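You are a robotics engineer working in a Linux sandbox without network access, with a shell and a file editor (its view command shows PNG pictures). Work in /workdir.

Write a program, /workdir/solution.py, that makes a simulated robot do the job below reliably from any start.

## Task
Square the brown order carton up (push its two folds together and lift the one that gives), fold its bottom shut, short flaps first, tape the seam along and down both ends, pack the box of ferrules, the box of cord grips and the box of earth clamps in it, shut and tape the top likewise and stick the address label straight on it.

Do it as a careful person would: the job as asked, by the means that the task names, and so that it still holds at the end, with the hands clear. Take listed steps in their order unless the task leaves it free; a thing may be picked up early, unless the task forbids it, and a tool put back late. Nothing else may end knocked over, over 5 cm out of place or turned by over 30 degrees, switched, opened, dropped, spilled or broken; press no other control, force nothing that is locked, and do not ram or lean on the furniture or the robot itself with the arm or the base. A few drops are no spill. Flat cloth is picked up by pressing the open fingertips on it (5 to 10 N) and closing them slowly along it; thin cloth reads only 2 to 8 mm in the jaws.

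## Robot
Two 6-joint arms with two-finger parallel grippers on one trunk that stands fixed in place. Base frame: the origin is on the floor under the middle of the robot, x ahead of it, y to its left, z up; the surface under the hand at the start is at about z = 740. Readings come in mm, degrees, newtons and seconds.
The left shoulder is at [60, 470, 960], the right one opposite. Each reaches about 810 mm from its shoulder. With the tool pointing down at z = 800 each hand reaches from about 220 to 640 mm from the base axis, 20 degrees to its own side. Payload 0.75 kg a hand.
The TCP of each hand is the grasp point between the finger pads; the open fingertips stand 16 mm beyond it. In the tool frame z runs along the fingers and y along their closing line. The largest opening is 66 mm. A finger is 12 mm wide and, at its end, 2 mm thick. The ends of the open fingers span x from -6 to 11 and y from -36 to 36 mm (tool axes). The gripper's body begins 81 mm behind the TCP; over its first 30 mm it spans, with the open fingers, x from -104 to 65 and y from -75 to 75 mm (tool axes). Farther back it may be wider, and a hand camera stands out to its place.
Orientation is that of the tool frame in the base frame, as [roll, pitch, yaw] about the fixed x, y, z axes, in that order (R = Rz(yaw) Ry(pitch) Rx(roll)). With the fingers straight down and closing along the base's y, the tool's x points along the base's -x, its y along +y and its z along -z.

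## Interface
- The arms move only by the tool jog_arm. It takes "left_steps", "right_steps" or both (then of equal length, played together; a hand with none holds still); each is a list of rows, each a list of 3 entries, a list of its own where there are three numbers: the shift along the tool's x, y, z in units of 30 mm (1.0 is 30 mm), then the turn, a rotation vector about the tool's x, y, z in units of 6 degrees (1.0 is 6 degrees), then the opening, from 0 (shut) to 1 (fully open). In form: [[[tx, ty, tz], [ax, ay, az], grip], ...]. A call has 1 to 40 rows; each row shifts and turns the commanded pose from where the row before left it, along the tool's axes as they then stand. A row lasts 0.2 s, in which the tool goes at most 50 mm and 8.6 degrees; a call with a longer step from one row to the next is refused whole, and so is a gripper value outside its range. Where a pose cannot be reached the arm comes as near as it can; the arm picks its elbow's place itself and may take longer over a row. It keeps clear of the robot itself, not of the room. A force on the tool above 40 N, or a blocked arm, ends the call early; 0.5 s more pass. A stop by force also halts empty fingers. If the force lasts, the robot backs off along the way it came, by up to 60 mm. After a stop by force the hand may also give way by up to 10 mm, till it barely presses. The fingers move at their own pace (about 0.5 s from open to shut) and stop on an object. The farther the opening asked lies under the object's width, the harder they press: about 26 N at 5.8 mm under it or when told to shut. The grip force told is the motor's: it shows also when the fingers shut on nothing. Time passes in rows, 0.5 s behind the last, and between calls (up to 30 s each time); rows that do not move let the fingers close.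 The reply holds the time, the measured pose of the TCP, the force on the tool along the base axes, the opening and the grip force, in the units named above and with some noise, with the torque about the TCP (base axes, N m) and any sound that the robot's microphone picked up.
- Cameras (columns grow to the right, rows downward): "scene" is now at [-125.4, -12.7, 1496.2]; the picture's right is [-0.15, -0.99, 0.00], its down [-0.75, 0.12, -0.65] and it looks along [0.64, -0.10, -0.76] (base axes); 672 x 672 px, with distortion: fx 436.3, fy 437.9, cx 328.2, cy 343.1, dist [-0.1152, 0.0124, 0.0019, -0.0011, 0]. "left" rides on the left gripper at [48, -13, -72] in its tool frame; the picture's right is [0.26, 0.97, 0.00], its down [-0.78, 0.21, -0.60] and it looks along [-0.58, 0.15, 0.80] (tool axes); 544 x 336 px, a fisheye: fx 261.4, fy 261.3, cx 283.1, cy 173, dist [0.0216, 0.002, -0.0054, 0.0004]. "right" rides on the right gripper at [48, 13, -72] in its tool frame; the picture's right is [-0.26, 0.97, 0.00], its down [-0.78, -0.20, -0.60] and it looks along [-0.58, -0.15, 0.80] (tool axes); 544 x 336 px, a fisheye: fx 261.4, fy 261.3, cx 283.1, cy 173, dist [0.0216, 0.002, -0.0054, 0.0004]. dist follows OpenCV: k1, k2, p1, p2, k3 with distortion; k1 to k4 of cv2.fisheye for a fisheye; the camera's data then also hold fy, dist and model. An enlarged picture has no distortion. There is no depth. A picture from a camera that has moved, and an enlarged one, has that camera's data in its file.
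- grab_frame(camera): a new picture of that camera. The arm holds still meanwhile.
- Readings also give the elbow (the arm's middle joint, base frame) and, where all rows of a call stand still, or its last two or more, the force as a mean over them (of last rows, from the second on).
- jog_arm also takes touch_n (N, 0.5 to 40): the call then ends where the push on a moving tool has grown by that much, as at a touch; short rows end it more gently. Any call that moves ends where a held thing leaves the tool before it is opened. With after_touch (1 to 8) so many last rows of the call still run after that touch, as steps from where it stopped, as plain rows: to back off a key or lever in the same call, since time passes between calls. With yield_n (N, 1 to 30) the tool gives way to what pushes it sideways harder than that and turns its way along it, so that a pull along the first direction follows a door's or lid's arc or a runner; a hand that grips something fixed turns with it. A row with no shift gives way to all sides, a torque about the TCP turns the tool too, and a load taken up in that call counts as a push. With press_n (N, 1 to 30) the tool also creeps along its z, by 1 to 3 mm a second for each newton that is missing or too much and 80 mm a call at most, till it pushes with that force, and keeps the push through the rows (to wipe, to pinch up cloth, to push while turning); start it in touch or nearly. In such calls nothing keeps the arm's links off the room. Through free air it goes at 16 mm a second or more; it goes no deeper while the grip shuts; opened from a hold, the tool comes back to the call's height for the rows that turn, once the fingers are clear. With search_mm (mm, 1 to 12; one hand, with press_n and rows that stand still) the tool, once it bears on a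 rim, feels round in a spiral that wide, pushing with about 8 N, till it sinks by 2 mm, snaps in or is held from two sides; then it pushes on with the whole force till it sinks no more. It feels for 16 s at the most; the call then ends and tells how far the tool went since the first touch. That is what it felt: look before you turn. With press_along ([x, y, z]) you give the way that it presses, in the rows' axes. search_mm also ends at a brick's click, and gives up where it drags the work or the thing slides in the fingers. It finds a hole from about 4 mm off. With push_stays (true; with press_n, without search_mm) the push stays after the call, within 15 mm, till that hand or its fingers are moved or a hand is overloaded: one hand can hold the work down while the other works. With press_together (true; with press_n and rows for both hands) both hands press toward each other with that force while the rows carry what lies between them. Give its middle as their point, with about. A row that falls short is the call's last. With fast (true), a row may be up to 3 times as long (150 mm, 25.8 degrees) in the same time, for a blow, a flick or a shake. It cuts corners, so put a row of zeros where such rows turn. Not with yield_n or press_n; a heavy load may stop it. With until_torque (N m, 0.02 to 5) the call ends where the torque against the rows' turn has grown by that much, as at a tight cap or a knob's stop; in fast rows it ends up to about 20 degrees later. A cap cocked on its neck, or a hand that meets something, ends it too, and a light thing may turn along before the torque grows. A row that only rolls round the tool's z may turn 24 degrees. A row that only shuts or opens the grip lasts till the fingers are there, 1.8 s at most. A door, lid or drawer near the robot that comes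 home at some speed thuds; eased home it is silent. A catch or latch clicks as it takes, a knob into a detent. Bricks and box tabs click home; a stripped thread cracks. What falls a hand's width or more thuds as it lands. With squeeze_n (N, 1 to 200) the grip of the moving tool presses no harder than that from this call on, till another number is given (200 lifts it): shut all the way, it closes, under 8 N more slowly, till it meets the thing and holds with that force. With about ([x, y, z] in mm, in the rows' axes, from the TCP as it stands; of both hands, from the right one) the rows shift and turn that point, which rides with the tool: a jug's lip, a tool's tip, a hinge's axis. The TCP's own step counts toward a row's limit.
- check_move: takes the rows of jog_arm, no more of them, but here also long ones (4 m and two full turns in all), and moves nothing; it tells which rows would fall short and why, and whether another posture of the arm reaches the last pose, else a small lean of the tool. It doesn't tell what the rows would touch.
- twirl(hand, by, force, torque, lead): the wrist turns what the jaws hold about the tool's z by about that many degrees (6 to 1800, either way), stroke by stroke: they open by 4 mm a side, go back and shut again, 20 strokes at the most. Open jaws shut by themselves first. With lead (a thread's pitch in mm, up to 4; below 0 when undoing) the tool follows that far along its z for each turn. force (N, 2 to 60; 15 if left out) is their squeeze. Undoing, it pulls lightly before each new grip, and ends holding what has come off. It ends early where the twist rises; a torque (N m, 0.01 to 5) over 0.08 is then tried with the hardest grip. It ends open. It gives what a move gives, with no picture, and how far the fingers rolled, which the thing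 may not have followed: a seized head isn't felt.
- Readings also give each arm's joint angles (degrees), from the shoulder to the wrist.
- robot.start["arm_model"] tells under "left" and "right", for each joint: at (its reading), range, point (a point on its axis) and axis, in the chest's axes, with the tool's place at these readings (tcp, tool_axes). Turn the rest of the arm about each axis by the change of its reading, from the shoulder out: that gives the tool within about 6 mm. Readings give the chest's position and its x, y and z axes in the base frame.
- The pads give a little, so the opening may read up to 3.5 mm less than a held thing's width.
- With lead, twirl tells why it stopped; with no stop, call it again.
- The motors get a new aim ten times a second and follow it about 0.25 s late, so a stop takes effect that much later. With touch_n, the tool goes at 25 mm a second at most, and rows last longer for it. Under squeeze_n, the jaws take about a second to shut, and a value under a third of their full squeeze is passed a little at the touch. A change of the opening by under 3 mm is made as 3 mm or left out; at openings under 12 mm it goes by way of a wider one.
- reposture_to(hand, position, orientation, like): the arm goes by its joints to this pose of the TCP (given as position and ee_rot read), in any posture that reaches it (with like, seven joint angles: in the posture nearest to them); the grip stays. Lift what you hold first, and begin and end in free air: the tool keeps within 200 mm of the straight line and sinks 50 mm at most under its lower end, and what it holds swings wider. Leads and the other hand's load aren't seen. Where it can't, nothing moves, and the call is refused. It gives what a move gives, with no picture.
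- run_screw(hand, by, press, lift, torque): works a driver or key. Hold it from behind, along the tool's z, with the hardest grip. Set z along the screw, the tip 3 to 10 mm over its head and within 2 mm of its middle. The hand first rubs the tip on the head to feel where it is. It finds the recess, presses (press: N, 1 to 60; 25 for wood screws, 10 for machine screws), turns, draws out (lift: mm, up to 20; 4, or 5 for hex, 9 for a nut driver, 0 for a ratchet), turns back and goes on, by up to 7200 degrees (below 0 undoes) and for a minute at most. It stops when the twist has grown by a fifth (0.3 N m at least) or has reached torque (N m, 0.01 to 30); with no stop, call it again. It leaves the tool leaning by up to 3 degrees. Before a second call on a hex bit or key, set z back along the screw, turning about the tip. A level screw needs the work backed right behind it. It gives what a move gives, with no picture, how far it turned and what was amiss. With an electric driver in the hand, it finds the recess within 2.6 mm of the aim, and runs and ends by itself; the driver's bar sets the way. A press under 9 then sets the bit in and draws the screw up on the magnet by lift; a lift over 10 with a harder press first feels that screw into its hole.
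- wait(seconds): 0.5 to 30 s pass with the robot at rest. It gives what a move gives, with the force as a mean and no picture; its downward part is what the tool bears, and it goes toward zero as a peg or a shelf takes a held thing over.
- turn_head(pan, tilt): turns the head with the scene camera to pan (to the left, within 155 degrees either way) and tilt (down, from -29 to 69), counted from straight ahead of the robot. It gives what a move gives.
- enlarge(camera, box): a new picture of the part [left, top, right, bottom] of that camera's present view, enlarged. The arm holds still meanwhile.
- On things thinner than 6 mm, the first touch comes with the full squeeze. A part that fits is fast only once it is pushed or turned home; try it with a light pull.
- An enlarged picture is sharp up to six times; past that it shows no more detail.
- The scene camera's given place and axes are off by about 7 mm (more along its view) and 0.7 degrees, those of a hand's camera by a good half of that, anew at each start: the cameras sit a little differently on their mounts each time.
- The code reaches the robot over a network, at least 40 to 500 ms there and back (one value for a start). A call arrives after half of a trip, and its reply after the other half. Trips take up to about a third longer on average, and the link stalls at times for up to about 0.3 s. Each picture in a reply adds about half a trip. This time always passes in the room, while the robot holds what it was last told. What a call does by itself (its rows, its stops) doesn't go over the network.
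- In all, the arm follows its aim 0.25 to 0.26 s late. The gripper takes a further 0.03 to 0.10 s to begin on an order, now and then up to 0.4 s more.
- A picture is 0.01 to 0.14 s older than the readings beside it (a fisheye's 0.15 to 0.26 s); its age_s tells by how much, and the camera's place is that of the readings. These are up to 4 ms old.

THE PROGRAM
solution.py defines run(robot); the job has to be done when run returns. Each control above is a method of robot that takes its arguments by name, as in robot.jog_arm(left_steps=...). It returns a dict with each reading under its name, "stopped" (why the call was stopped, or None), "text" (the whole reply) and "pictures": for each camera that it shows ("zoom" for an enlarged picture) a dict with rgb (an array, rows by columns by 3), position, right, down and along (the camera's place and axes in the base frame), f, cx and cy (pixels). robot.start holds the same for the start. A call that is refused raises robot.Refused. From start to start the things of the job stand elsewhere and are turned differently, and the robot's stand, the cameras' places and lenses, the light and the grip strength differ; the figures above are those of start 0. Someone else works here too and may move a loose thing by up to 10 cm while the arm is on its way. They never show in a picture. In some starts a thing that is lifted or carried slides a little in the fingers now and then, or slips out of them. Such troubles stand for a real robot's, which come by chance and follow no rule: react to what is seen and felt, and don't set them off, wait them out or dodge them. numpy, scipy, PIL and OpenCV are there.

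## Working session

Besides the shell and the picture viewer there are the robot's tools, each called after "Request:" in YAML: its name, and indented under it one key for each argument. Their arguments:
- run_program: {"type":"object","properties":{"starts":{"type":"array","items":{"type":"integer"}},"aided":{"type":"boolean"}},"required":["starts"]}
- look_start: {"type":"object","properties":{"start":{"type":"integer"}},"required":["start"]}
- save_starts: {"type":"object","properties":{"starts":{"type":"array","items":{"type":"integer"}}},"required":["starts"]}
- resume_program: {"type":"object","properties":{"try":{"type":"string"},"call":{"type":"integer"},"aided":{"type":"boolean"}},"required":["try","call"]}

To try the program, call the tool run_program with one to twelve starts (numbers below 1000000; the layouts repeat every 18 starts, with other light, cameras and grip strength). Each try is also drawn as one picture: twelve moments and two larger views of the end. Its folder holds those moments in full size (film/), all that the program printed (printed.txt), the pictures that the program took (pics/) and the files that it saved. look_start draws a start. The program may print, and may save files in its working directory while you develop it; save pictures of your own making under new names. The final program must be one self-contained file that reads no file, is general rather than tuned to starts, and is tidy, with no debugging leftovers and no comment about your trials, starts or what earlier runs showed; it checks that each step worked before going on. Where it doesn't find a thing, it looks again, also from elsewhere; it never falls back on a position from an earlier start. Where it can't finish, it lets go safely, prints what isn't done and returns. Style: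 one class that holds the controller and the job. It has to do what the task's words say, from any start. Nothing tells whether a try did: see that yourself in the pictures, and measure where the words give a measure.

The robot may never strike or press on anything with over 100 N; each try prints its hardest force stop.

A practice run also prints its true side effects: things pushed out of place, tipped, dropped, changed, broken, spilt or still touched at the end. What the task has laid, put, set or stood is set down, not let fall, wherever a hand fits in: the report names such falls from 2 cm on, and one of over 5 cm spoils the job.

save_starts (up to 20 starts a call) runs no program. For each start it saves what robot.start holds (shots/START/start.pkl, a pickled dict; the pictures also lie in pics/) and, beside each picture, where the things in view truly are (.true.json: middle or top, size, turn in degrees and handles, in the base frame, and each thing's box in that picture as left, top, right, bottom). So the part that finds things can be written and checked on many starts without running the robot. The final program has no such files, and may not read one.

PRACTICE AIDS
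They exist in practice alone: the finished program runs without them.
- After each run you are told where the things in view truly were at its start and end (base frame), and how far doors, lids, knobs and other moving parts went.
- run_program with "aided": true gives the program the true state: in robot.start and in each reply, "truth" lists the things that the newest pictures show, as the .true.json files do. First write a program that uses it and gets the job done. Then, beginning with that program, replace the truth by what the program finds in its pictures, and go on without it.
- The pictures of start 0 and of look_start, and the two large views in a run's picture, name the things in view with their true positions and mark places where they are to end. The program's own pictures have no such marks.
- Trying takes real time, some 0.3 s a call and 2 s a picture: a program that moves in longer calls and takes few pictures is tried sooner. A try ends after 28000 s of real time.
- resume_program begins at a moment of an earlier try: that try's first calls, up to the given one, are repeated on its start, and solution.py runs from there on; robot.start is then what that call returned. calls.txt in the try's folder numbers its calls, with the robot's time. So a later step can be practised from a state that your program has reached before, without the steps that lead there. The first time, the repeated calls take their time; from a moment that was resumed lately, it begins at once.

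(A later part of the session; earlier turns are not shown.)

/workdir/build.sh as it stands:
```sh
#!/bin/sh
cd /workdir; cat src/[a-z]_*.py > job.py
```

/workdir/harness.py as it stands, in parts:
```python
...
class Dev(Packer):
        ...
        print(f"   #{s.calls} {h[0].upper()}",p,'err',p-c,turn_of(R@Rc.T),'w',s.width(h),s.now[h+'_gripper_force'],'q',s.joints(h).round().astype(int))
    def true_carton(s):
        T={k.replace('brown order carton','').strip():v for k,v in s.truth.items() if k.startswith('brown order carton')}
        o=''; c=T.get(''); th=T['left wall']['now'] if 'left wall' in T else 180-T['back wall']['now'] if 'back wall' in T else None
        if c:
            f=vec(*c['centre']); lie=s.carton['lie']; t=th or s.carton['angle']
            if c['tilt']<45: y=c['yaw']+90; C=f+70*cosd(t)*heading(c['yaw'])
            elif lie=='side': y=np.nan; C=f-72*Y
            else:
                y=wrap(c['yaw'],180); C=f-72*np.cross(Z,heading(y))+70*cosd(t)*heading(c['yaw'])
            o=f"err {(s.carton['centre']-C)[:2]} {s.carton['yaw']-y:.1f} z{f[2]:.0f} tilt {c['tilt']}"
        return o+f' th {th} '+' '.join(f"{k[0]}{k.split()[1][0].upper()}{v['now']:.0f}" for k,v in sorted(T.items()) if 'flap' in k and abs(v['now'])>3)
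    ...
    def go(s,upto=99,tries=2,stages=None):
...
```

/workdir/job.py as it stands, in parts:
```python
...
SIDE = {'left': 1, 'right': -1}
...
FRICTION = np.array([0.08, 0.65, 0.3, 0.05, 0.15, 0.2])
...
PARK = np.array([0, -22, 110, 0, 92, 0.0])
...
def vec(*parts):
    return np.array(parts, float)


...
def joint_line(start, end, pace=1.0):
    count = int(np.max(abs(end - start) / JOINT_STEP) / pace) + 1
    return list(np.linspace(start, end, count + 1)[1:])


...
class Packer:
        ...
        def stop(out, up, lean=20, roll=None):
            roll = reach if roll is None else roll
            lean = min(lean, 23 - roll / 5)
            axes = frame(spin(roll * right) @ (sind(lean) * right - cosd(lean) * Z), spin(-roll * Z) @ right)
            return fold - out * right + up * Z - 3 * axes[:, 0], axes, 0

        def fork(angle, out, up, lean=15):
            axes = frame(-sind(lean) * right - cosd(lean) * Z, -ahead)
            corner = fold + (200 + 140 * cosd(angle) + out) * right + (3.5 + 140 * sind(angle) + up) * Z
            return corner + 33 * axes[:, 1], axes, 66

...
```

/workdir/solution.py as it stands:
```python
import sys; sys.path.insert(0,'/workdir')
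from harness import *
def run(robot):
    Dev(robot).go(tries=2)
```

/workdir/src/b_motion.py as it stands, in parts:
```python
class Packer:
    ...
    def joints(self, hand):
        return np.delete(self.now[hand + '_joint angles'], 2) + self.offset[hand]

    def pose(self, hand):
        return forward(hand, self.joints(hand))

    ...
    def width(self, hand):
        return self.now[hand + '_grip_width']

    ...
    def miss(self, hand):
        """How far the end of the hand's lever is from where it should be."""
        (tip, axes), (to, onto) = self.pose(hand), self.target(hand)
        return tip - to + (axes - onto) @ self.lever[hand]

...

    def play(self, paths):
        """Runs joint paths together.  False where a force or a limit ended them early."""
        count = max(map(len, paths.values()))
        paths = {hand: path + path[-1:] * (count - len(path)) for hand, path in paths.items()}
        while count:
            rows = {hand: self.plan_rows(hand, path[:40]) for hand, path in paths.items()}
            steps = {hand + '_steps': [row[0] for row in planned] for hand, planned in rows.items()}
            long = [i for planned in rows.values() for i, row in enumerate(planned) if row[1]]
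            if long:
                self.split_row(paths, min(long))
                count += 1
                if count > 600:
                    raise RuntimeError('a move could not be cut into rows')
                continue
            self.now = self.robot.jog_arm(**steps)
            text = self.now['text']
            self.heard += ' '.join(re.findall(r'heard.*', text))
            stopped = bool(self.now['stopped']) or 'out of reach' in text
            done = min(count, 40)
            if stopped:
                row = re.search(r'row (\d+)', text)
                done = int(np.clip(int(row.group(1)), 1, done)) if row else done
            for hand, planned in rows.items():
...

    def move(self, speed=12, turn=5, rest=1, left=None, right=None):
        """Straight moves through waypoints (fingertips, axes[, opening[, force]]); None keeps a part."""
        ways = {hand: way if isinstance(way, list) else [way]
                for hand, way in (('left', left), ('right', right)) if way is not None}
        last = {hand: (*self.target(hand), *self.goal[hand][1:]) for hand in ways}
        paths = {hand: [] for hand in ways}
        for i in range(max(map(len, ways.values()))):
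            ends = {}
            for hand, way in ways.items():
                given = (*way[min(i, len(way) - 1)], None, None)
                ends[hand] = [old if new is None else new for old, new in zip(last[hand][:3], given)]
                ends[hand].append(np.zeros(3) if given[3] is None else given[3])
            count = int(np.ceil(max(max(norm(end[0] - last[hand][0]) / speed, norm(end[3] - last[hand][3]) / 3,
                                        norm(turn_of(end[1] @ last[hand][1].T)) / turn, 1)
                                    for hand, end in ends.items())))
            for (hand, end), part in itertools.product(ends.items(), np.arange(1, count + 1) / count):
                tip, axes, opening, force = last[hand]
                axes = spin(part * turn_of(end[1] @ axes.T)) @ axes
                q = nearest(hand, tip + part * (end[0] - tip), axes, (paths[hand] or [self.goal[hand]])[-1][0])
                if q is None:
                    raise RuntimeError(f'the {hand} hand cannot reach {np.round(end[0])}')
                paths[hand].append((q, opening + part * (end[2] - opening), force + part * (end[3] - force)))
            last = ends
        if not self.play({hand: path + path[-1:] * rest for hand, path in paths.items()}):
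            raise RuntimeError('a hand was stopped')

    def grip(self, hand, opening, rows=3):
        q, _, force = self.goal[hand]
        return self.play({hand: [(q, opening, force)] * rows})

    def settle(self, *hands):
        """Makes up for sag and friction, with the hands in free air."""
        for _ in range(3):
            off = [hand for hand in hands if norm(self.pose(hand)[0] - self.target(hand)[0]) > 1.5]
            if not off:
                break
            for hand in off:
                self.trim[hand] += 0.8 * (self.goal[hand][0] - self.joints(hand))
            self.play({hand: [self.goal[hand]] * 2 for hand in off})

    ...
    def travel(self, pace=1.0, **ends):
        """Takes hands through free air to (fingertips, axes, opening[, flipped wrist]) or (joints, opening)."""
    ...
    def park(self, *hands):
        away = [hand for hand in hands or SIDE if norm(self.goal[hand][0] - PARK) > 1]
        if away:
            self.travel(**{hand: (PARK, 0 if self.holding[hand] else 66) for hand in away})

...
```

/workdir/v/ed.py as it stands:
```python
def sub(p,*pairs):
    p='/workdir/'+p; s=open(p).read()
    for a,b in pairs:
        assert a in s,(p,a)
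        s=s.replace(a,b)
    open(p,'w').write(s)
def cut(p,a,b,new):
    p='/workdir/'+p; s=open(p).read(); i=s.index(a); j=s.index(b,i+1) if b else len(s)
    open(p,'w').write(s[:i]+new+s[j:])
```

Request:
resume_program:
  try: "079_start3"
  call: 62
  aided: true

```text
start 3: the program ran to its end; ended at 252 s after 52 calls; force stops 1, the hardest at 59 N; side effects: none; picture: runs/082_start3/film.png
truly, at the start (base frame, mm): brown order carton middle [385.0, -100.0, 742.0], turned -75.0 degrees; box of ferrules middle [299.0, 115.0, 765.0], turned -87.0 degrees; brown order carton inside top [337.0, -113.0, 813.0], turned -75.0 degrees; box of cord grips middle [391.0, 115.0, 766.0], turned -94.0 degrees; box of earth clamps middle [483.0, 115.0, 764.0], turned -88.0 degrees; address label middle [470.0, 266.0, 815.0], turned -87.0 degrees; order tray middle [391.0, 115.0, 745.0], turned -90.0 degrees; brown order carton left bottom flap middle [293.0, -93.0, 748.0], turned to 0.0 degrees (shut 90.0, open 0.0); brown order carton front bottom flap middle [297.0, -124.0, 742.0], turned to 0.0 degrees (shut 90.0, open 0.0); brown order carton left wall middle [377.0, -71.0, 748.0], turned to 2.0 degrees (shut 90.0, open 0.0); label feeder middle [503.0, 268.0, 777.0], turned -87.0 degrees; brown order carton left top flap middle [462.0, -48.0, 748.0], turned to 0.0 degrees (shut 90.0, open 0.0); brown order carton back bottom flap middle [333.0, -259.0, 751.0], turned to 0.0 degrees (shut 90.0, open 0.0); brown order carton front top flap middle [473.0, -76.0, 742.0], turned to 0.0 degrees (shut 90.0, open 0.0); brown order carton back wall middle [421.0, -235.0, 751.0], turned to 178.0 degrees (shut 90.0, open 0.0); brown order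 carton back top flap middle [510.0, -211.0, 751.0], turned to 0.0 degrees (shut 90.0, open 0.0)
truly, at the end (base frame, mm): brown order carton middle [323.0, -92.0, 742.0], turned -88.0 degrees; box of ferrules middle [299.0, 115.0, 765.0], turned -87.0 degrees; brown order carton inside top [274.0, -94.0, 813.0], turned -88.0 degrees; box of cord grips middle [391.0, 115.0, 766.0], turned -94.0 degrees; box of earth clamps middle [483.0, 115.0, 764.0], turned -88.0 degrees; address label middle [470.0, 266.0, 815.0], turned -87.0 degrees; green tape gun middle [511.0, -467.0, 769.0], turned 3.0 degrees; brown order carton right wall middle [330.0, -262.0, 744.0], turned to 2.0 degrees (shut 90.0, open 0.0); brown order carton right bottom flap middle [243.0, -265.0, 744.0], turned to -0.0 degrees (shut 90.0, open 0.0); brown order carton back wall middle [329.0, -231.0, 751.0], turned to 178.0 degrees (shut 90.0, open 0.0); brown order carton back bottom flap middle [238.0, -235.0, 751.0], turned to 0.0 degrees (shut 90.0, open 0.0); brown order carton back top flap middle [420.0, -228.0, 751.0], turned to 0.0 degrees (shut 90.0, open 0.0); orange work t-shirt middle [573.0, 519.0, 780.0], its own corners (two of the hem, then the upper outer ends) [[451.0, 522.0, 742.0], [582.0, 531.0, 742.0], [475.0, 406.0, 749.0], [488.0, 583.0, 741.0]], the middle of its top edge [688.0, 493.0, 745.0], 14% lying open; label feeder middle [503.0, 268.0, 777.0], turned -87.0 degrees
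truly, parts that move: brown order carton left bottom flap turns from 90 (shut) to 0 (open) degrees: 0 at the start, 0 to 0 on the way, 0 at the end; brown order carton front bottom flap turns from 90 (shut) to 0 (open) degrees: 0 at the start, 0 to 0.1 on the way, 0.1 at the end; brown order carton left wall turns from 90 (shut) to 0 (open) degrees: 2 at the start, 2 to 2 on the way, 2 at the end; brown order carton left top flap turns from 90 (shut) to 0 (open) degrees: 0 at the start, 0 to 0 on the way, 0 at the end; brown order carton back bottom flap turns from 90 (shut) to 0 (open) degrees: 0 at the start, 0 to 0 on the way, 0 at the end; brown order carton front top flap turns from 90 (shut) to 0 (open) degrees: 0 at the start, 0 to 0.1 on the way, 0.1 at the end; brown order carton back wall turns from 90 (shut) to 0 (open) degrees: 178 at the start, 178 to 178 on the way, 178 at the end; brown order carton back top flap turns from 90 (shut) to 0 (open) degrees: 0 at the start, 0 to 0 on the way, 0 at the end
resumed 128.8_300_469_302.pkl 128.8_300_469_302 stage 1
   #63 tube [ 400.  -166.6] yaw 14.8 ang 2 [0 0 0 0] q0.44 f0.87 | err [-3.1  1. ] -0.2 z742 tilt 0 th 2.0 
   #65 tube [ 400.  -166.6] yaw 14.8 ang 2 [0 0 0 0] q0.45 f0.88 | err [-3.1  1. ] -0.2 z742 tilt 0 th 2.0 
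   #71 tube [ 324.5 -176.4] yaw 2.2 ang 2 [0 0 0 0] q0.19 f0.87 | err [-1.9  1.5] 0.2 z742 tilt 0 th 2.0 
   #72 tube [ 324.4 -176.1] yaw 2.0 ang 2 [0 0 0 0] q0.24 f0.90 | err [-2.1  1.8] 0.0 z742 tilt 0 th 2.0 
   #73 tube [ 324.5 -176.1] yaw 2.2 ang 2 [0 0 0 0] q0.19 f0.86 | err [-1.9  1.8] 0.2 z742 tilt 0 th 2.0 
   #74 tube [ 325.  -175.8] yaw 2.3 ang 2 [0 0 0 0] q0.24 f0.91 | err [-1.4  2.1] 0.3 z742 tilt 0 th 2.0 
   #76 tube [ 322.6 -177.4] yaw 1.7 ang 2 [0 0 0 0] q0.23 f0.82 | err [-3.8  0.5] -0.3 z742 tilt 0 th 2.0 
   ! #80 stopped in row 10 (right hand): the force on the tool passed its limit at 59 N (the readings are from after the stop)
FAILED #80 a hand was stopped [('square', 990), ('push_folds', 962), ('move', 394)]
   #80 L [317.3   7.  744.9] err [0. 0. 0.] [0. 0. 0.] w 0.0 15.6 q [ 57  41  92  20  32 132]
   #80 R [ 326.5 -332.2  750. ] err [0. 0. 0.] [0. 0. 0.] w 65.1 0.0 q [ 16  18 135  35  28 -14]
   #87 tube [ 322.6 -177.4] yaw 1.6 ang 2 [0 0 0 0] q0.22 f0.93 | err [-3.8  0.5] -0.4 z742 tilt 0 th 2.0 
   #89 tube [ 322.6 -177.4] yaw 1.6 ang 2 [0 0 0 0] q0.23 f0.83 | err [-3.8  0.5] -0.4 z742 tilt 0 th 2.0 
   #114 tube [ 285.5 -131.4] yaw 4.2 ang 95 [0 0 0 0] q0.00 f0.25 | err [-39.9  30.5] 2.2 z742 tilt 0 th 2.0 
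   #114 tube [ 296.1 -150. ] yaw 0.1 ang 64 [0 0 0 0] q0.03 f0.53 | err [-29.3  11.9] -1.9 z742 tilt 0 th 2.0 
   #114 tube [ 297.  -144.6] yaw -0.9 ang 40 [0 0 0 0] q0.06 f0.82 | err [-28.4  17.3] -2.9 z742 tilt 0 th 2.0 
   #114 tube [ 322.2 -160.9] yaw 1.8 ang 2 [0 0 0 0] q0.23 f0.94 | err [-3.2  1. ] -0.2 z742 tilt 0 th 2.0 
FAILED #114 the carton is not square [('square', 993)]
   #114 L [ 290.7  470.  1061.7] err [-10.4   0.    6.3] [ 0.  -1.3 -0.5] w 65.7 0.0 q [  0 -25 111   0  93  -1]
   #114 R [ 301.4 -463.7 1055.3] err [ 0.4  6.3 -0.1] [0.8 0.6 1. ] w 66.0 0.1 q [  1 -21 110   1  92   0]
```

```bash
cd /workdir && sed -n 74,116p runs/082_start3/calls.txt | cut -c1-220; sed -n 955,966p job.py; cat runs/038_start3/solution.py | head -70
```

```text
74 150.3 s enlarge
75 157.0 s jog_arm
76 157.3 s enlarge
77 159.3 s jog_arm
78 160.6 s jog_arm
79 161.8 s jog_arm
80 164.7 s jog_arm
81 167.7 s jog_arm
82 170.8 s jog_arm
83 171.8 s reposture_to
84 176.9 s jog_arm
85 177.9 s reposture_to
86 180.3 s jog_arm
87 180.6 s enlarge
88 186.4 s jog_arm
89 186.7 s enlarge
90 188.6 s jog_arm
91 189.8 s jog_arm
92 191.0 s jog_arm
93 194.0 s jog_arm
94 196.2 s jog_arm
95 197.4 s jog_arm
96 198.7 s jog_arm
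97 199.9 s jog_arm
98 201.8 s jog_arm
99 203.6 s jog_arm
100 205.9 s jog_arm
101 207.5 s jog_arm
102 209.6 s jog_arm
103 211.8 s jog_arm
104 214.6 s jog_arm
105 217.4 s jog_arm
106 220.3 s jog_arm
107 222.5 s jog_arm
108 225.7 s jog_arm
109 230.7 s jog_arm
110 236.9 s jog_arm
111 241.7 s wait
112 248.5 s jog_arm
113 251.6 s jog_arm
114 251.9 s enlarge
            _, _, stop, fork = self.fold_poses(carton)
            return {'left': stop(12, 60), 'right': fork(carton['angle'], 16, 55)}

        carton = self.approach(self.locate, plan)
        fold, right, stop, fork = self.fold_poses(carton)
        start = carton['angle']
        flat = start < 10
        self.move(8, rest=2, left=stop(12, -4), right=fork(start, 16, -15 if flat else 0))
        floor = -4 + self.miss('left')[2]
        rise = self.miss('right')[2] - 7 if flat else 0
        self.move(4, rest=2, left=stop(7, floor - 2), right=fork(start, 10, rise))
        self.settle('right')
import sys; sys.path.insert(0,'/workdir')
from dev import *
def run(robot):
    d=Dev(robot)
    def look():
        d.zoom(A(350,-200,800),260); th,k,T=d.carton()
        c=A(*k['centre']); c[2]=740; u=heading(k['yaw']); return th,c-100*u,c+240*u,u,np.cross(Z,u)
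    th,Lf,Rf,u,n=look()
    RL=lambda t: frame(u*sd(t)-Z*cd(t),x=u)
    RR=lambda t: frame(-u*sd(t)-Z*cd(t),x=-n)
    off={'left':A(5,0,16),'right':A(0,-np.sign(RR(15)[:,1]@-u)*33,16)}
    at=lambda h,p,t:(p-(RL if h=='left' else RR)(t)@off[h],(RL if h=='left' else RR)(t))
    now=lambda h: d.pose(h)[0]+d.pose(h)[1]@off[h]
    T={'left':20,'right':15}
    P0={'left':Lf-20*u,'right':Rf+20*u}
    d.goq(**{h:at(h,P0[h]+50*Z,T[h])+(0 if h=='left' else 1,) for h in T},quiet=True)
    d.go(**{h:at(h,P0[h]+22*Z,T[h]) for h in T},rest=1,quiet=True)
    z={}
    for h in T:
        d.go(**{h:at(h,P0[h]-10*Z,T[h])},v=3,touch_n=4,quiet=True); z[h]=now(h)[2]
    H={'left':0,'right':8}; cm={}
    for h,p in (('left',Lf-10*u),('right',Rf+10*u)): cm[h]=A(p[0],p[1],z[h]+H[h])
    for i in range(3):
        d.go(**{h:at(h,cm[h],T[h]) for h in T},v=4,rest=2,quiet=True)
        for h in T: cm[h][2]+=(z[h]+H[h]-now(h)[2])*.8 if H[h] else (-3 if i==0 else 0)
        cm['left']+=2.5*u; cm['right']-=4*u
    pl,pr=now('left'),now('right'); print(' heights',pl[2]-z['left'],pr[2]-z['right'],(pr-pl)@u); d.show('left'); d.show('right')
    def step(th,P,Pl,tl=20,tr=15):
        r=cm['right']+140*((cd(th)-1)*u+(sd(th)-sd(2))*Z); e=unit(r-pl)
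        d.go(left=loaded('left',*at('left',cm['left'],tl),Pl*e-3*Z),right=loaded('right',*at('right',r,tr),-P*e),v=5,rest=3)
        return look()[0]
    for a in ((2,9,8),(12,14,12),(12,20,13),(20,20,13),(30,16,12),(45,12,9,25),(60,9,7,30,20),(75,7,6,36,30),(85,7,6,38,35)):
        step(*a)
        if d.r['stopped']: break
```

View /workdir/runs/082_start3/film.png

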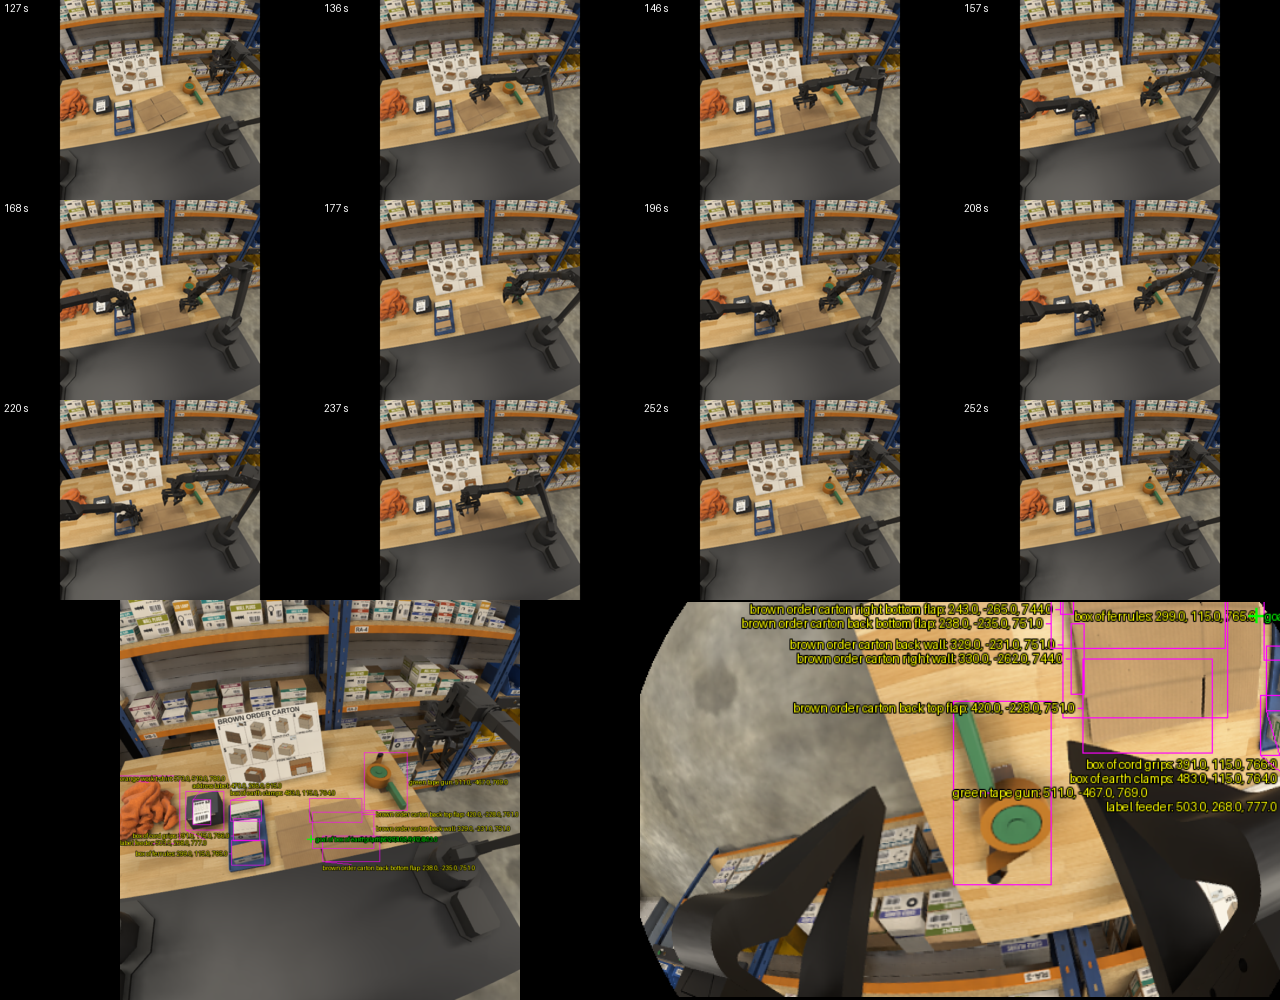

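```bash
cd /workdir && python3 - <<'E'
import sys; sys.path.insert(0,'v')
from ed import *
sub('src/b_motion.py',("        if not self.play({hand: path + path[-1:] * rest for hand, path in paths.items()}):\n",
"        if not self.play({hand: path + path[-1:] * rest for hand, path in paths.items()}, **options) and not options:\n"),
("left=None, right=None):","left=None, right=None, **options):"),("def play(self, paths):","def play(self, paths, **options):"),("jog_arm(**steps)","jog_arm(**steps, **options)"),
("    def grip(self,",'''    def touch(self, hand, pose):
        """Feels its way toward a pose beyond a face, and returns by how much it stays short of it."""
        self.move(3, touch_n=4, **{hand: pose})
        return self.pose(hand)[0] - pose[0]

    def grip(self,'''))
cut('src/f_square.py',"        self.move(8, rest=2, left=stop(12, -4)","        arc = [",'''        self.move(12, left=stop(12, 12), right=fork(start, 16, 6))
        floor = -10 + self.touch('left', stop(12, -10))[2]
        rise = -10 + self.touch('right', fork(start, 16, -18))[2] if flat else 0
        self.move(4, rest=2, left=stop(7, floor - 2), right=fork(start, 10, rise))
        self.settle('right', within=0.8)
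        self.move(3, left=stop(2.5, floor - 2), right=fork(start, 0, rise))
''')
sub('src/b_motion.py',("def settle(self, *hands):","def settle(self, *hands, within=1.5):"),("[0]) > 1.5]","[0]) > within]"))
sub('harness.py',("    def true_carton(s):","""    verbose=()
    def play(s,paths,**o):
        r=super().play(paths,**o); st=[f for f in traceback.extract_stack() if f.filename.endswith(('job.py','solution.py'))]
        w=[f for f in st if f.name in s.verbose]
        if w: print(f'   #{s.calls} {w[-1].name[:8]}:{w[-1].lineno}',' '.join(f"{h[0].upper()} {s.pose(h)[0]} m{s.miss(h)} w{s.width(h):.0f} F{np.round(s.now[h+'_contact_force']).astype(int)}" for h in paths))
        return r
    def true_carton(s):"""))
E
./build.sh; cat > solution.py <<'E'
import sys; sys.path.insert(0,'/workdir')
from harness import *
def run(robot):
    d=Dev(robot); d.verbose=('push_folds','stand'); d.go(tries=1)
E
```

```text
(no output)
```

Request:
resume_program:
  try: "079_start3"
  call: 62
  aided: true

```text
start 3: the program ran to its end; ended at 225 s after 42 calls; force stops 0; side effects: none; picture: runs/083_start3/film.png
truly, at the start (base frame, mm): brown order carton middle [385.0, -100.0, 742.0], turned -75.0 degrees; box of ferrules middle [299.0, 115.0, 765.0], turned -87.0 degrees; brown order carton inside top [337.0, -113.0, 813.0], turned -75.0 degrees; box of cord grips middle [391.0, 115.0, 766.0], turned -94.0 degrees; box of earth clamps middle [483.0, 115.0, 764.0], turned -88.0 degrees; address label middle [470.0, 266.0, 815.0], turned -87.0 degrees; order tray middle [391.0, 115.0, 745.0], turned -90.0 degrees; brown order carton left bottom flap middle [293.0, -93.0, 748.0], turned to 0.0 degrees (shut 90.0, open 0.0); brown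 order carton front bottom flap middle [297.0, -124.0, 742.0], turned to 0.0 degrees (shut 90.0, open 0.0); brown order carton left wall middle [377.0, -71.0, 748.0], turned to 2.0 degrees (shut 90.0, open 0.0); label feeder middle [503.0, 268.0, 777.0], turned -87.0 degrees; brown order carton left top flap middle [462.0, -48.0, 748.0], turned to 0.0 degrees (shut 90.0, open 0.0); brown order carton back bottom flap middle [333.0, -259.0, 751.0], turned to 0.0 degrees (shut 90.0, open 0.0); brown order carton front top flap middle [473.0, -76.0, 742.0], turned to 0.0 degrees (shut 90.0, open 0.0); brown order carton back wall middle [421.0, -235.0, 751.0], turned to 178.0 degrees (shut 90.0, open 0.0); brown order carton back top flap middle [510.0, -211.0, 751.0], turned to 0.0 degrees (shut 90.0, open 0.0)
truly, at the end (base frame, mm): brown order carton middle [325.0, -94.0, 742.0], turned -88.0 degrees; box of ferrules middle [299.0, 115.0, 765.0], turned -87.0 degrees; brown order carton inside top [276.0, -95.0, 813.0], turned -88.0 degrees; box of cord grips middle [391.0, 115.0, 766.0], turned -94.0 degrees; box of earth clamps middle [483.0, 115.0, 764.0], turned -88.0 degrees; address label middle [470.0, 266.0, 815.0], turned -87.0 degrees; green tape gun middle [511.0, -467.0, 769.0], turned 3.0 degrees; brown order carton right wall middle [330.0, -264.0, 744.0], turned to 2.0 degrees (shut 90.0, open 0.0); brown order carton right bottom flap middle [243.0, -266.0, 744.0], turned to -0.0 degrees (shut 90.0, open 0.0); brown order carton back wall middle [329.0, -234.0, 751.0], turned to 178.0 degrees (shut 90.0, open 0.0); brown order carton back bottom flap middle [238.0, -236.0, 751.0], turned to 0.0 degrees (shut 90.0, open 0.0); orange work t-shirt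 middle [573.0, 519.0, 780.0], its own corners (two of the hem, then the upper outer ends) [[451.0, 522.0, 742.0], [582.0, 531.0, 742.0], [475.0, 406.0, 749.0], [488.0, 583.0, 741.0]], the middle of its top edge [688.0, 493.0, 745.0], 14% lying open; label feeder middle [503.0, 268.0, 777.0], turned -87.0 degrees; brown order carton back top flap middle [421.0, -231.0, 751.0], turned to 0.0 degrees (shut 90.0, open 0.0)
truly, parts that move: brown order carton left bottom flap turns from 90 (shut) to 0 (open) degrees: 0 at the start, 0 to 0 on the way, 0 at the end; brown order carton front bottom flap turns from 90 (shut) to 0 (open) degrees: 0 at the start, 0 to 0.1 on the way, 0.1 at the end; brown order carton left wall turns from 90 (shut) to 0 (open) degrees: 2 at the start, 2 to 2 on the way, 2 at the end; brown order carton left top flap turns from 90 (shut) to 0 (open) degrees: 0 at the start, 0 to 0 on the way, 0 at the end; brown order carton back bottom flap turns from 90 (shut) to 0 (open) degrees: 0 at the start, 0 to 0 on the way, 0 at the end; brown order carton front top flap turns from 90 (shut) to 0 (open) degrees: 0 at the start, 0 to 0.1 on the way, 0.1 at the end; brown order carton back wall turns from 90 (shut) to 0 (open) degrees: 178 at the start, 178 to 178 on the way, 178 at the end; brown order carton back top flap turns from 90 (shut) to 0 (open) degrees: 0 at the start, 0 to 0 on the way, 0 at the end
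1.4 -0.6  0.5] w66 F[ 3  1 -3]
   #86 push_fol:972 L [322.   -1.6 758. ] m[ 3.8 -2.3 12.3] w0 F[-4  6  1] R [ 325.9 -316.7  758.1] m[-2.  -4.2  0.2] w66 F[-4 -1  1]
   #87 push_fol:978 L [313.9 -16.5 765. ] m[ -4.4 -17.2  19.3] w0 F[-4  7  0] R [ 323.9 -302.4  760.4] m[-3.9  8.1  2.5] w66 F[-2 -2  1]
   #88 push_fol:978 L [313.8 -28.1 772.6] m[ -4.5 -28.8  26.8] w0 F[-3  5 -1] R [ 322.  -292.6  783.3] m[-5.7 15.   1.2] w66 F[ 0 -1 -6]
   #89 push_fol:978 L [312.  -29.6 772.9] m[ -6.3 -30.3  27.2] w0 F[-2  3 -2] R [ 320.4 -284.9  785.1] m[-7.3 22.7  3. ] w66 F[ 0  0 -5]
   #90 push_fol:978 L [312.5 -31.4 774.1] m[ -5.7 -32.1  28.4] w0 F[ 2 -2 -3] R [ 318.6 -279.4  803.8] m[-9.  22.8  2.9] w66 F[-1  0 -6]
   #91 push_fol:978 L [313.6 -31.2 775.1] m[ -4.7 -31.9  29.3] w0 F[ 3 -6 -3] R [ 319.4 -273.6  824.3] m[-7.8 18.3  1.2] w66 F[-1 -1 -6]
   #92 push_fol:978 L [315.7 -22.7 770.7] m[ -2.6 -23.3  25.1] w0 F[ 6 -8 -4] R [ 316.8 -257.1  849.9] m[-9.8 12.5 -2.1] w66 F[ 0  0 -5]
   #93 push_fol:978 L [318.4 -18.2 768.1] m[  0.1 -18.8  22.6] w0 F[ 5 -6 -5] R [ 314.6 -234.8  871. ] m[-11.    6.4  -5. ] w66 F[ 0  0 -5]
   #94 push_fol:978 L [318.6 -15.7 766.6] m[  0.3 -16.4  21. ] w0 F[ 5 -8 -4] R [ 315.3 -203.   880.6] m[-9.2  1.4 -7.7] w66 F[-5 -4  0]
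   #95 push_fol:980 L [321.5  10.2 762.9] m[ 3.7 -4.9 13.3] w0 F[ 6 -8 -4] R [ 310.9 -189.3  873.1] m[-12.9  -9.2 -17.9] w66 F[-5 -4 -1]
   #96 push_fol:982 L [316.6  68.7 920.8] m[ 0.4  0.6 11.9] w0 F[ 2 -3 -4]
   #98 push_fol:983 L [ 300.5  469.6 1053.5] m[-0.6 -0.4 -1.9] w66 F[5 1 2]
   #99 push_fol:984 R [314.7 -70.9 816.7] m[ -5.5 -10.1 -15.9] w66 F[-4 -7  1]
   #101 push_fol:987 R [ 319.5 -225.5  943. ] m[-5.5 -4.6 -8.4] w66 F[ 0  0 -5]
   #103 push_fol:988 R [ 300.3 -470.1 1053.1] m[-0.8 -0.1 -2.3] w66 F[6 2 2]
   #104 tube [ 286.4 -131.1] yaw 3.5 ang 94 [0 0 0 0] q0.00 f0.26 | err [-41.1  32.8] 1.5 z742 tilt 0 th 2.0 
   #104 tube [ 296.3 -149.2] yaw 2.1 ang 66 [0 0 0 0] q0.03 f0.51 | err [-31.2  14.7] 0.1 z742 tilt 0 th 2.0 
   #104 tube [ 290.9 -144.7] yaw -0.1 ang 43 [0 0 0 0] q0.08 f0.82 | err [-36.6  19.2] -2.1 z742 tilt 0 th 2.0 
   #104 tube [ 323.6 -163. ] yaw 1.3 ang 2 [0 0 0 0] q0.23 f0.94 | err [-3.8  0.9] -0.7 z742 tilt 0 th 2.0 
FAILED #104 the carton is not square [('square', 998)]
   #104 L [ 298.1  470.8 1053.8] err [-2.9  0.8 -1.6] [ 0.1  0.6 -0.1] w 65.7 0.0 q [  0 -22 110   0  92   0]
   #104 R [ 300.3 -470.1 1053.1] err [-0.8 -0.1 -2.3] [0.  0.8 0.5] w 66.0 0.1 q [  0 -22 110   0  92  -1]
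```

```bash
cd /workdir && grep -n "#7[5-9]\|#8[0-7]" runs/083_start3/printed.txt | cut -c1-220; grep -i "cal\b" runs/079_start3/printed.txt; cat runs/038_start3/printed.txt | cut -c1-200 | head -30
```

```text
8:   #75 tube [ 323.6 -174.5] yaw 1.8 ang 2 [0 0 0 0] q0.23 f0.83 | err [-3.8  1.4] -0.2 z742 tilt 0 th 2.0 
9:   #76 push_fol:963 L [320.2   9.9 798.1] m[ 1.5 -1.7 -0.9] w0 F[-4  5 -1] R [ 333.6 -326.9  814.8] m[1.5 0.1 2.8] w66 F[1 0 3]
10:   #77 push_fol:963 L [320.6   9.3 798.6] m[ 1.9 -2.3 -0.3] w0 F[ 1 -1 -1] R [ 331.8 -327.7  811.8] m[-0.3 -0.7 -0.2] w66 F[-1  0  2]
11:   #78 push_fol:963 L [320.1   9.8 798.5] m[ 1.3 -1.8 -0.5] w0 F[ 2 -4 -2]
12:   #79 push_fol:967 L [318.9   8.6 758.8] m[ 0.9 -1.6  7.9] w0 F[0 0 2] R [ 322.8 -331.2  755.9] m[-5.5 -2.7 -7. ] w66 F[2 0 2]
13:   ! #80 stopped in row 4 (left hand): touch
14:   #80 push_fol:968 L [317.7  10.3 747.7] m[0. 0. 0.] w0 F[ 0 -2 -2]
15:   ! #81 stopped in row 5 (right hand): touch
16:   #81 push_fol:969 R [ 322.8 -331.1  749.9] m[0. 0. 0.] w65 F[-2 -1  5]
17:   #82 push_fol:970 L [321.3   3.7 753.9] m[ 3.2 -1.5  8.2] w0 F[-2  5 -2] R [ 327.9 -320.8  754.9] m[-0.2  1.7 -3. ] w66 F[ 2  0 -4]
18:   #83 push_fol:971 R [ 329.2 -320.5  757.5] m[ 1.   2.  -0.4] w66 F[ 3  0 -7]
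19:   #84 push_fol:971 R [ 330.  -321.4  758.5] m[1.8 1.1 0.6] w66 F[ 5  2 -5]
20:   #85 push_fol:971 R [ 329.5 -323.1  758.4] m[ 1.4 -0.6  0.5] w66 F[ 3  1 -3]
21:   #86 push_fol:972 L [322.   -1.6 758. ] m[ 3.8 -2.3 12.3] w0 F[-4  6  1] R [ 325.9 -316.7  758.1] m[-2.  -4.2  0.2] w66 F[-4 -1  1]
22:   #87 push_fol:978 L [313.9 -16.5 765. ] m[ -4.4 -17.2  19.3] w0 F[-4  7  0] R [ 323.9 -302.4  760.4] m[-3.9  8.1  2.5] w66 F[-2 -2  1]
   cal True [-7.   8.4  8.  -0.7 -0.1 -0.4] [ 1.7 -0.3  1.1 -4.3 -2.   0.8] [-0.3 -0.2 -0.1  0.9  1.5  2.5]
state restored
   C theta 2.0 ([324.0, -140.0, 742.0], -90.0, 0) {}
   ! stopped in row 7 (left hand): touch
   ! stopped in row 11 (right hand): touch
 heights 0.06977952524403008 7.896543951796502 350.4094638175767
t30 L p [325.8 -23.4 760. ] err [1.8 1.4 3.1] [ 0.2 -0.   0. ] F [-6.2  9.1  3.3] w 0.0 15.5 q [ 58  46  79  17  38 136]
t30 R p [ 319.3 -356.2  772. ] err [-4.7 -1.9 -3.5] [ 0.   1.  -0.1] F [-1.3 -0.5 -3.4] w 65.7 0.1 q [ 13  15 138  33  28 -16]
t33 L p [326.9 -24.7 760.1] err [13.7 16.9 -1.7] [1.6 0.3 1.3] F [-6.9 22.8  7.5] w 0.0 15.5 q [ 58  47  79  16  38 137]
t33 R p [ 320.8 -354.8  772.4] err [ -2.7 -15.6  -5.4] [-0.8  0.8 -1.1] F [ -2.  -14.6  -4.1] w 66.0 0.6 q [ 14  15 138  33  28 -16]
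   C theta 2.1 ([325.0, -141.0, 742.0], -89.0, 0) {}
t36 L p [331.3 -25.5 760.2] err [22.  26.2 -9. ] [2.6 0.9 2.5] F [-4.2 21.4  3.9] w 0.0 15.5 q [ 58  47  78  17  38 137]
t36 R p [ 322.7 -352.5  794.2] err [  0.2 -22.4  -8.9] [-1.3  0.5 -1.4] F [ -0.4 -16.   -4.6] w 66.0 0.7 q [ 14  11 138  28  31 -10]
   C theta 11.1 ([329.0, -142.0, 742.0], -90.0, 0) {}
t38 L p [333.2 -24.9 759.9] err [ 25.   29.1 -10.9] [3.  0.8 2.8] F [-4.7 24.4  4.3] w 0.0 15.4 q [ 58  47  78  16  38 137]
t38 R p [ 322.3 -351.2  796.2] err [  0.8 -28.5  -8.4] [-1.6  0.7 -1.7] F [ -2.4 -20.3  -2.5] w 66.0 0.2 q [ 14  11 137  28  32 -10]
   C theta 11.9 ([330.0, -142.0, 742.0], -90.0, 0) {}
t41 L p [334.4 -24.3 760.1] err [ 25.6  30.5 -12.2] [3.2 0.9 2.9] F [-6.7 26.8  2.1] w 0.0 15.5 q [ 58  47  78  16  38 137]
t41 R p [ 322.8 -345.2  815.6] err [  2.1 -28.   -7.5] [-1.6  0.7 -1.9] F [ -2.6 -21.7   0. ] w 66.0 0.3 q [ 16   7 136  26  36  -6]
   C theta 20.3 ([331.0, -142.0, 742.0], -90.0, 0) {}
t44 L p [335.5 -24.2 760.3] err [ 24.9  29.  -11.8] [3.1 0.7 2.7] F [-3.4 21.9  1. ] w 0.0 15.4 q [ 57  47  78  16  38 137]
t44 R p [ 322.3 -334.3  838.5] err [  1.8 -22.7  -5.5] [-1.1  0.4 -1.6] F [ -1.3 -16.1   0.5] w 66.0 0.9 q [ 18   4 135  23  39   0]
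   C theta 30.5 ([332.0, -142.0, 742.0], -91.0, 0) {}
t47 L p [339.9 -24.7 760. ] err [24.9 19.9 -7.2] [1.7 0.3 2.2] F [4.7 6.9 4.2] w 0.0 15.8 q [ 56  46  82  25  32 128]
t47 R p [ 322.1 -312.1  867.1] err [  2.1 -17.7  -4.5] [-0.9  0.3 -1.1] F [ -1.6 -11.    3.1] w 66.0 0.6 q [ 22   0 132  20  44   7]
   C theta 46.2 ([334.0, -143.0, 742.0], -91.0, 0) {}
t50 L p [341.1 -24.6 760.5] err [23.7 13.7 -2.5] [ 0.6 -0.2  2.3] F [5.5 3.8 2.9] w 0.0 14.6 q [ 55  45  86  37  27 116]
t50 R p [ 322.  -284.9  890.7] err [  2.7 -12.6  -4. ] [-1.   0.1 -0.6] F [ 1.1 -7.1  2.9] w 66.0 0.4 q [ 24  -2 129  25  47   7]
   C theta 61.7 ([333.0, -143.0, 743.0], -92.0, 1) {}
t54 L p [339.7 -29.2 774. ] err [21.4  5.1 13.9] [-0.7 -1.5  1. ] F [ 3.   5.5 18.2] w 0.0 15.6 q [54 43 90 57 24 95]
t54 R p [ 320.9 -251.7  911. ] err [ 2.  -4.6 -0.5] [-0.3 -0.4 -0.3] F [ 3.7 -0.7  0.2] w 66.0 0.4 q [ 24  -2 129  38  47  -1]
```

```bash
cd /workdir && cat runs/080_start3/solution.py; cut -c1-200 runs/080_start3/printed.txt | head -60; grep -rho "stopped in row[^|]*commanded[^|]*" runs/*/printed.txt | sed 's/[0-9]\+/N/g' | sort | uniq -c | sort -rn | head -5
```

```text
import sys; sys.path.insert(0,'/workdir')
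from harness import *
def label(d):
    L=d.label['centre']; e=heading(d.label['yaw']); f=np.cross(Z,e)
    def see(at=None,r=130):
        d.look(L if at is None else at,r); x=d.truth.get('address label'); print('     ',x and [x[k] for k in('centre','size','yaw','tilt','foot_top_z')]); d.tell('left')
    g=spin(-35*Z)@e; t=25
    R=frame(g*cosd(t)-Z*sind(t),-np.cross(Z,g))
    P=L-36*e+16*f
    d.travel(left=(P-45*g+10*Z,R,24)); d.settle('left')
    d.move(8,left=(P,R)); d.grip('left',0,5)
    d.move(8,left=[(P+15*Z-10*e,R),(P+60*Z-60*e,R)]); see()
    d.move(12,left=(P+130*Z-70*e,R)); see(P+130*Z-20*e)
    Q=vec(350,-80,752); R2=frame(g*cosd(42)-Z*sind(42),-np.cross(Z,g))
    d.travel(left=(Q+130*Z,R,0)); d.settle('left'); see(Q+110*Z+40*X)
    d.move(10,left=(Q+70*Z-20*e,R2)); see(Q+40*Z+40*X)
    d.move(6,left=(Q+30*Z-5*e,R2)); see(Q+40*X)
    d.move(4,left=(Q+8*Z,R2)); see(Q+40*X)
    RR=frame(-Z,-X); S=Q+60*e-16*f
    d.travel(right=(S+70*Z+20*e,RR,0)); d.move(6,right=[(S+10*Z,RR),(S,RR,0,-6*Z)]); see(Q+40*X)
    d.grip('left',14,3); see(Q+40*X)
    d.move(6,left=[(Q+12*Z-45*g,R2),(Q+80*Z-60*g,R2)]); see(Q+40*X)
    d.move(6,right=[(S-60*e,RR,0,-6*Z),(S-60*e+60*Z,RR)]); d.park(); see(Q+40*X)
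def run(robot):
    d=Dev(robot); d.go([('survey',d.survey),('label',lambda:label(d))])
resumed 128.8_300_469_302.pkl 128.8_300_469_302 stage 1
      [[403.0, 263.0, 860.0], [64.0, 100.0, 0.0], -90.0, 31, [832.0, 888.0]]
   #69 L [372.5 278.2 879.1] err [-0.3  0.1  4.1] [-0.4 -0.8 -0.1] w 0.3 21.2 q [ 30   4 159  -3 -49  91]
      [[391.0, 262.0, 929.0], [64.0, 100.0, 0.0], -90.0, 31, [900.0, 957.0]]
   #71 L [359.5 277.1 947.4] err [-3.3 -0.6  2.4] [-0.5 -0.6 -0.3] w 0.3 20.7 q [ 32 -18 157  -1 -25  91]
      [[385.0, -96.0, 861.0], [64.0, 100.0, 0.0], -91.0, 33, [831.0, 890.0]]
   #77 L [351.7 -81.7 883. ] err [ 1.7 -1.7  1. ] [-0.3 -0.1  0.3] w 0.3 20.6 q [  74   37   91  -99   38 -148]
FAILED label Traceback (most recent call last):
  File "solution.py", line 25, in <lambda>
    d=Dev(robot); d.go([('survey',d.survey),('label',lambda:label(d))])
                                                            ~~~~~^^^
  File "solution.py", line 16, in label
    d.move(10,left=(Q+70*Z-20*e,R2)); see(Q+40*Z+40*X)
    ~~~~~~^^^^^^^^^^^^^^^^^^^^^^^^^^
  File "/workdir/job.py", line 360, in move
    raise RuntimeError(f'the {hand} hand cannot reach {np.round(end[0])}')
RuntimeError: the left hand cannot reach [330. -81. 822.]

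   #77 L [351.7 -81.7 883. ] err [ 1.7 -1.7  1. ] [-0.3 -0.1  0.3] w 0.3 20.6 q [  74   37   91  -99   38 -148]
   #77 R [ 292.4 -465.8 1060. ] err [-8.6  4.2  4.6] [ 1.   0.7 -2.5] w 66.0 0.1 q [  0 -23 110   1  94   3]
     18 stopped in row N (left hand): the force on the tool passed its limit at N N (the readings are from after the stop); the commanded pose is now the measured one
      3 stopped in row N (right hand): the arm was blocked (hand on something outside); the commanded pose is now the measured one
      2 stopped in row N (right hand): the held thing left the tool; the commanded pose is now the measured one
      2 stopped in row N (right hand): the force on the tool passed its limit at N N (the readings are from after the stop); the commanded pose is now the measured one
      2 stopped in row N (right hand): the force on the tool changed by as much as was asked; the commanded pose now lies on the row's line, as far along as the tool got
```

```bash
cd /workdir && cat > solution.py <<'E'
import sys; sys.path.insert(0,'/workdir')
from harness import *
def run(robot):
    job.FRICTION[:]=0
    d=Dev(robot); d.park(); log=[]
    Q=[PARK,(40,36,60,10,95,103),(10,12,114,65,57,88),(52,40,54,-46,100,-110),(20,-10,125,20,60,0),(30,15,95,0,70,30),(10,30,45,30,60,-30)]
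    sg=np.array([[1,1,1,1,1,1],[-1,-1,-1,-1,-1,-1],[1,-1,1,-1,1,-1],[-1,1,-1,1,-1,1]])
    for h in SIDE:
        for q in Q:
            q=vec(*q)
            try: d.travel(**{h:(q,66)})
            except RuntimeError as e: print(e); continue
            d.trim[h]=np.zeros(6)
            for s in sg:
                P=joint_line(q,q-3*s)*1; P=P+P[-1:]*2+joint_line(q-3*s,q,.3)
                d.play({h:[(p,66,np.zeros(3)) for p in P+P[-1:]]})
                log.append((h,q,s,d.aim[h].copy(),d.joints(h),0))
            d.grip(h,66,8); log.append((h,q,s,d.aim[h].copy(),d.joints(h),1))
            if q[0] in(40,20):
              for k in range(1,9):
                d.play({h:[(q-.25*k*s,66,np.zeros(3))]*2}); log.append((h,q,s,d.aim[h].copy(),d.joints(h),1+k))
              d.goal[h]=(q,66,np.zeros(3))
        d.park(h)
    pickle.dump(log,open('fr.pkl','wb'))
E
```

```text
(no output)
```

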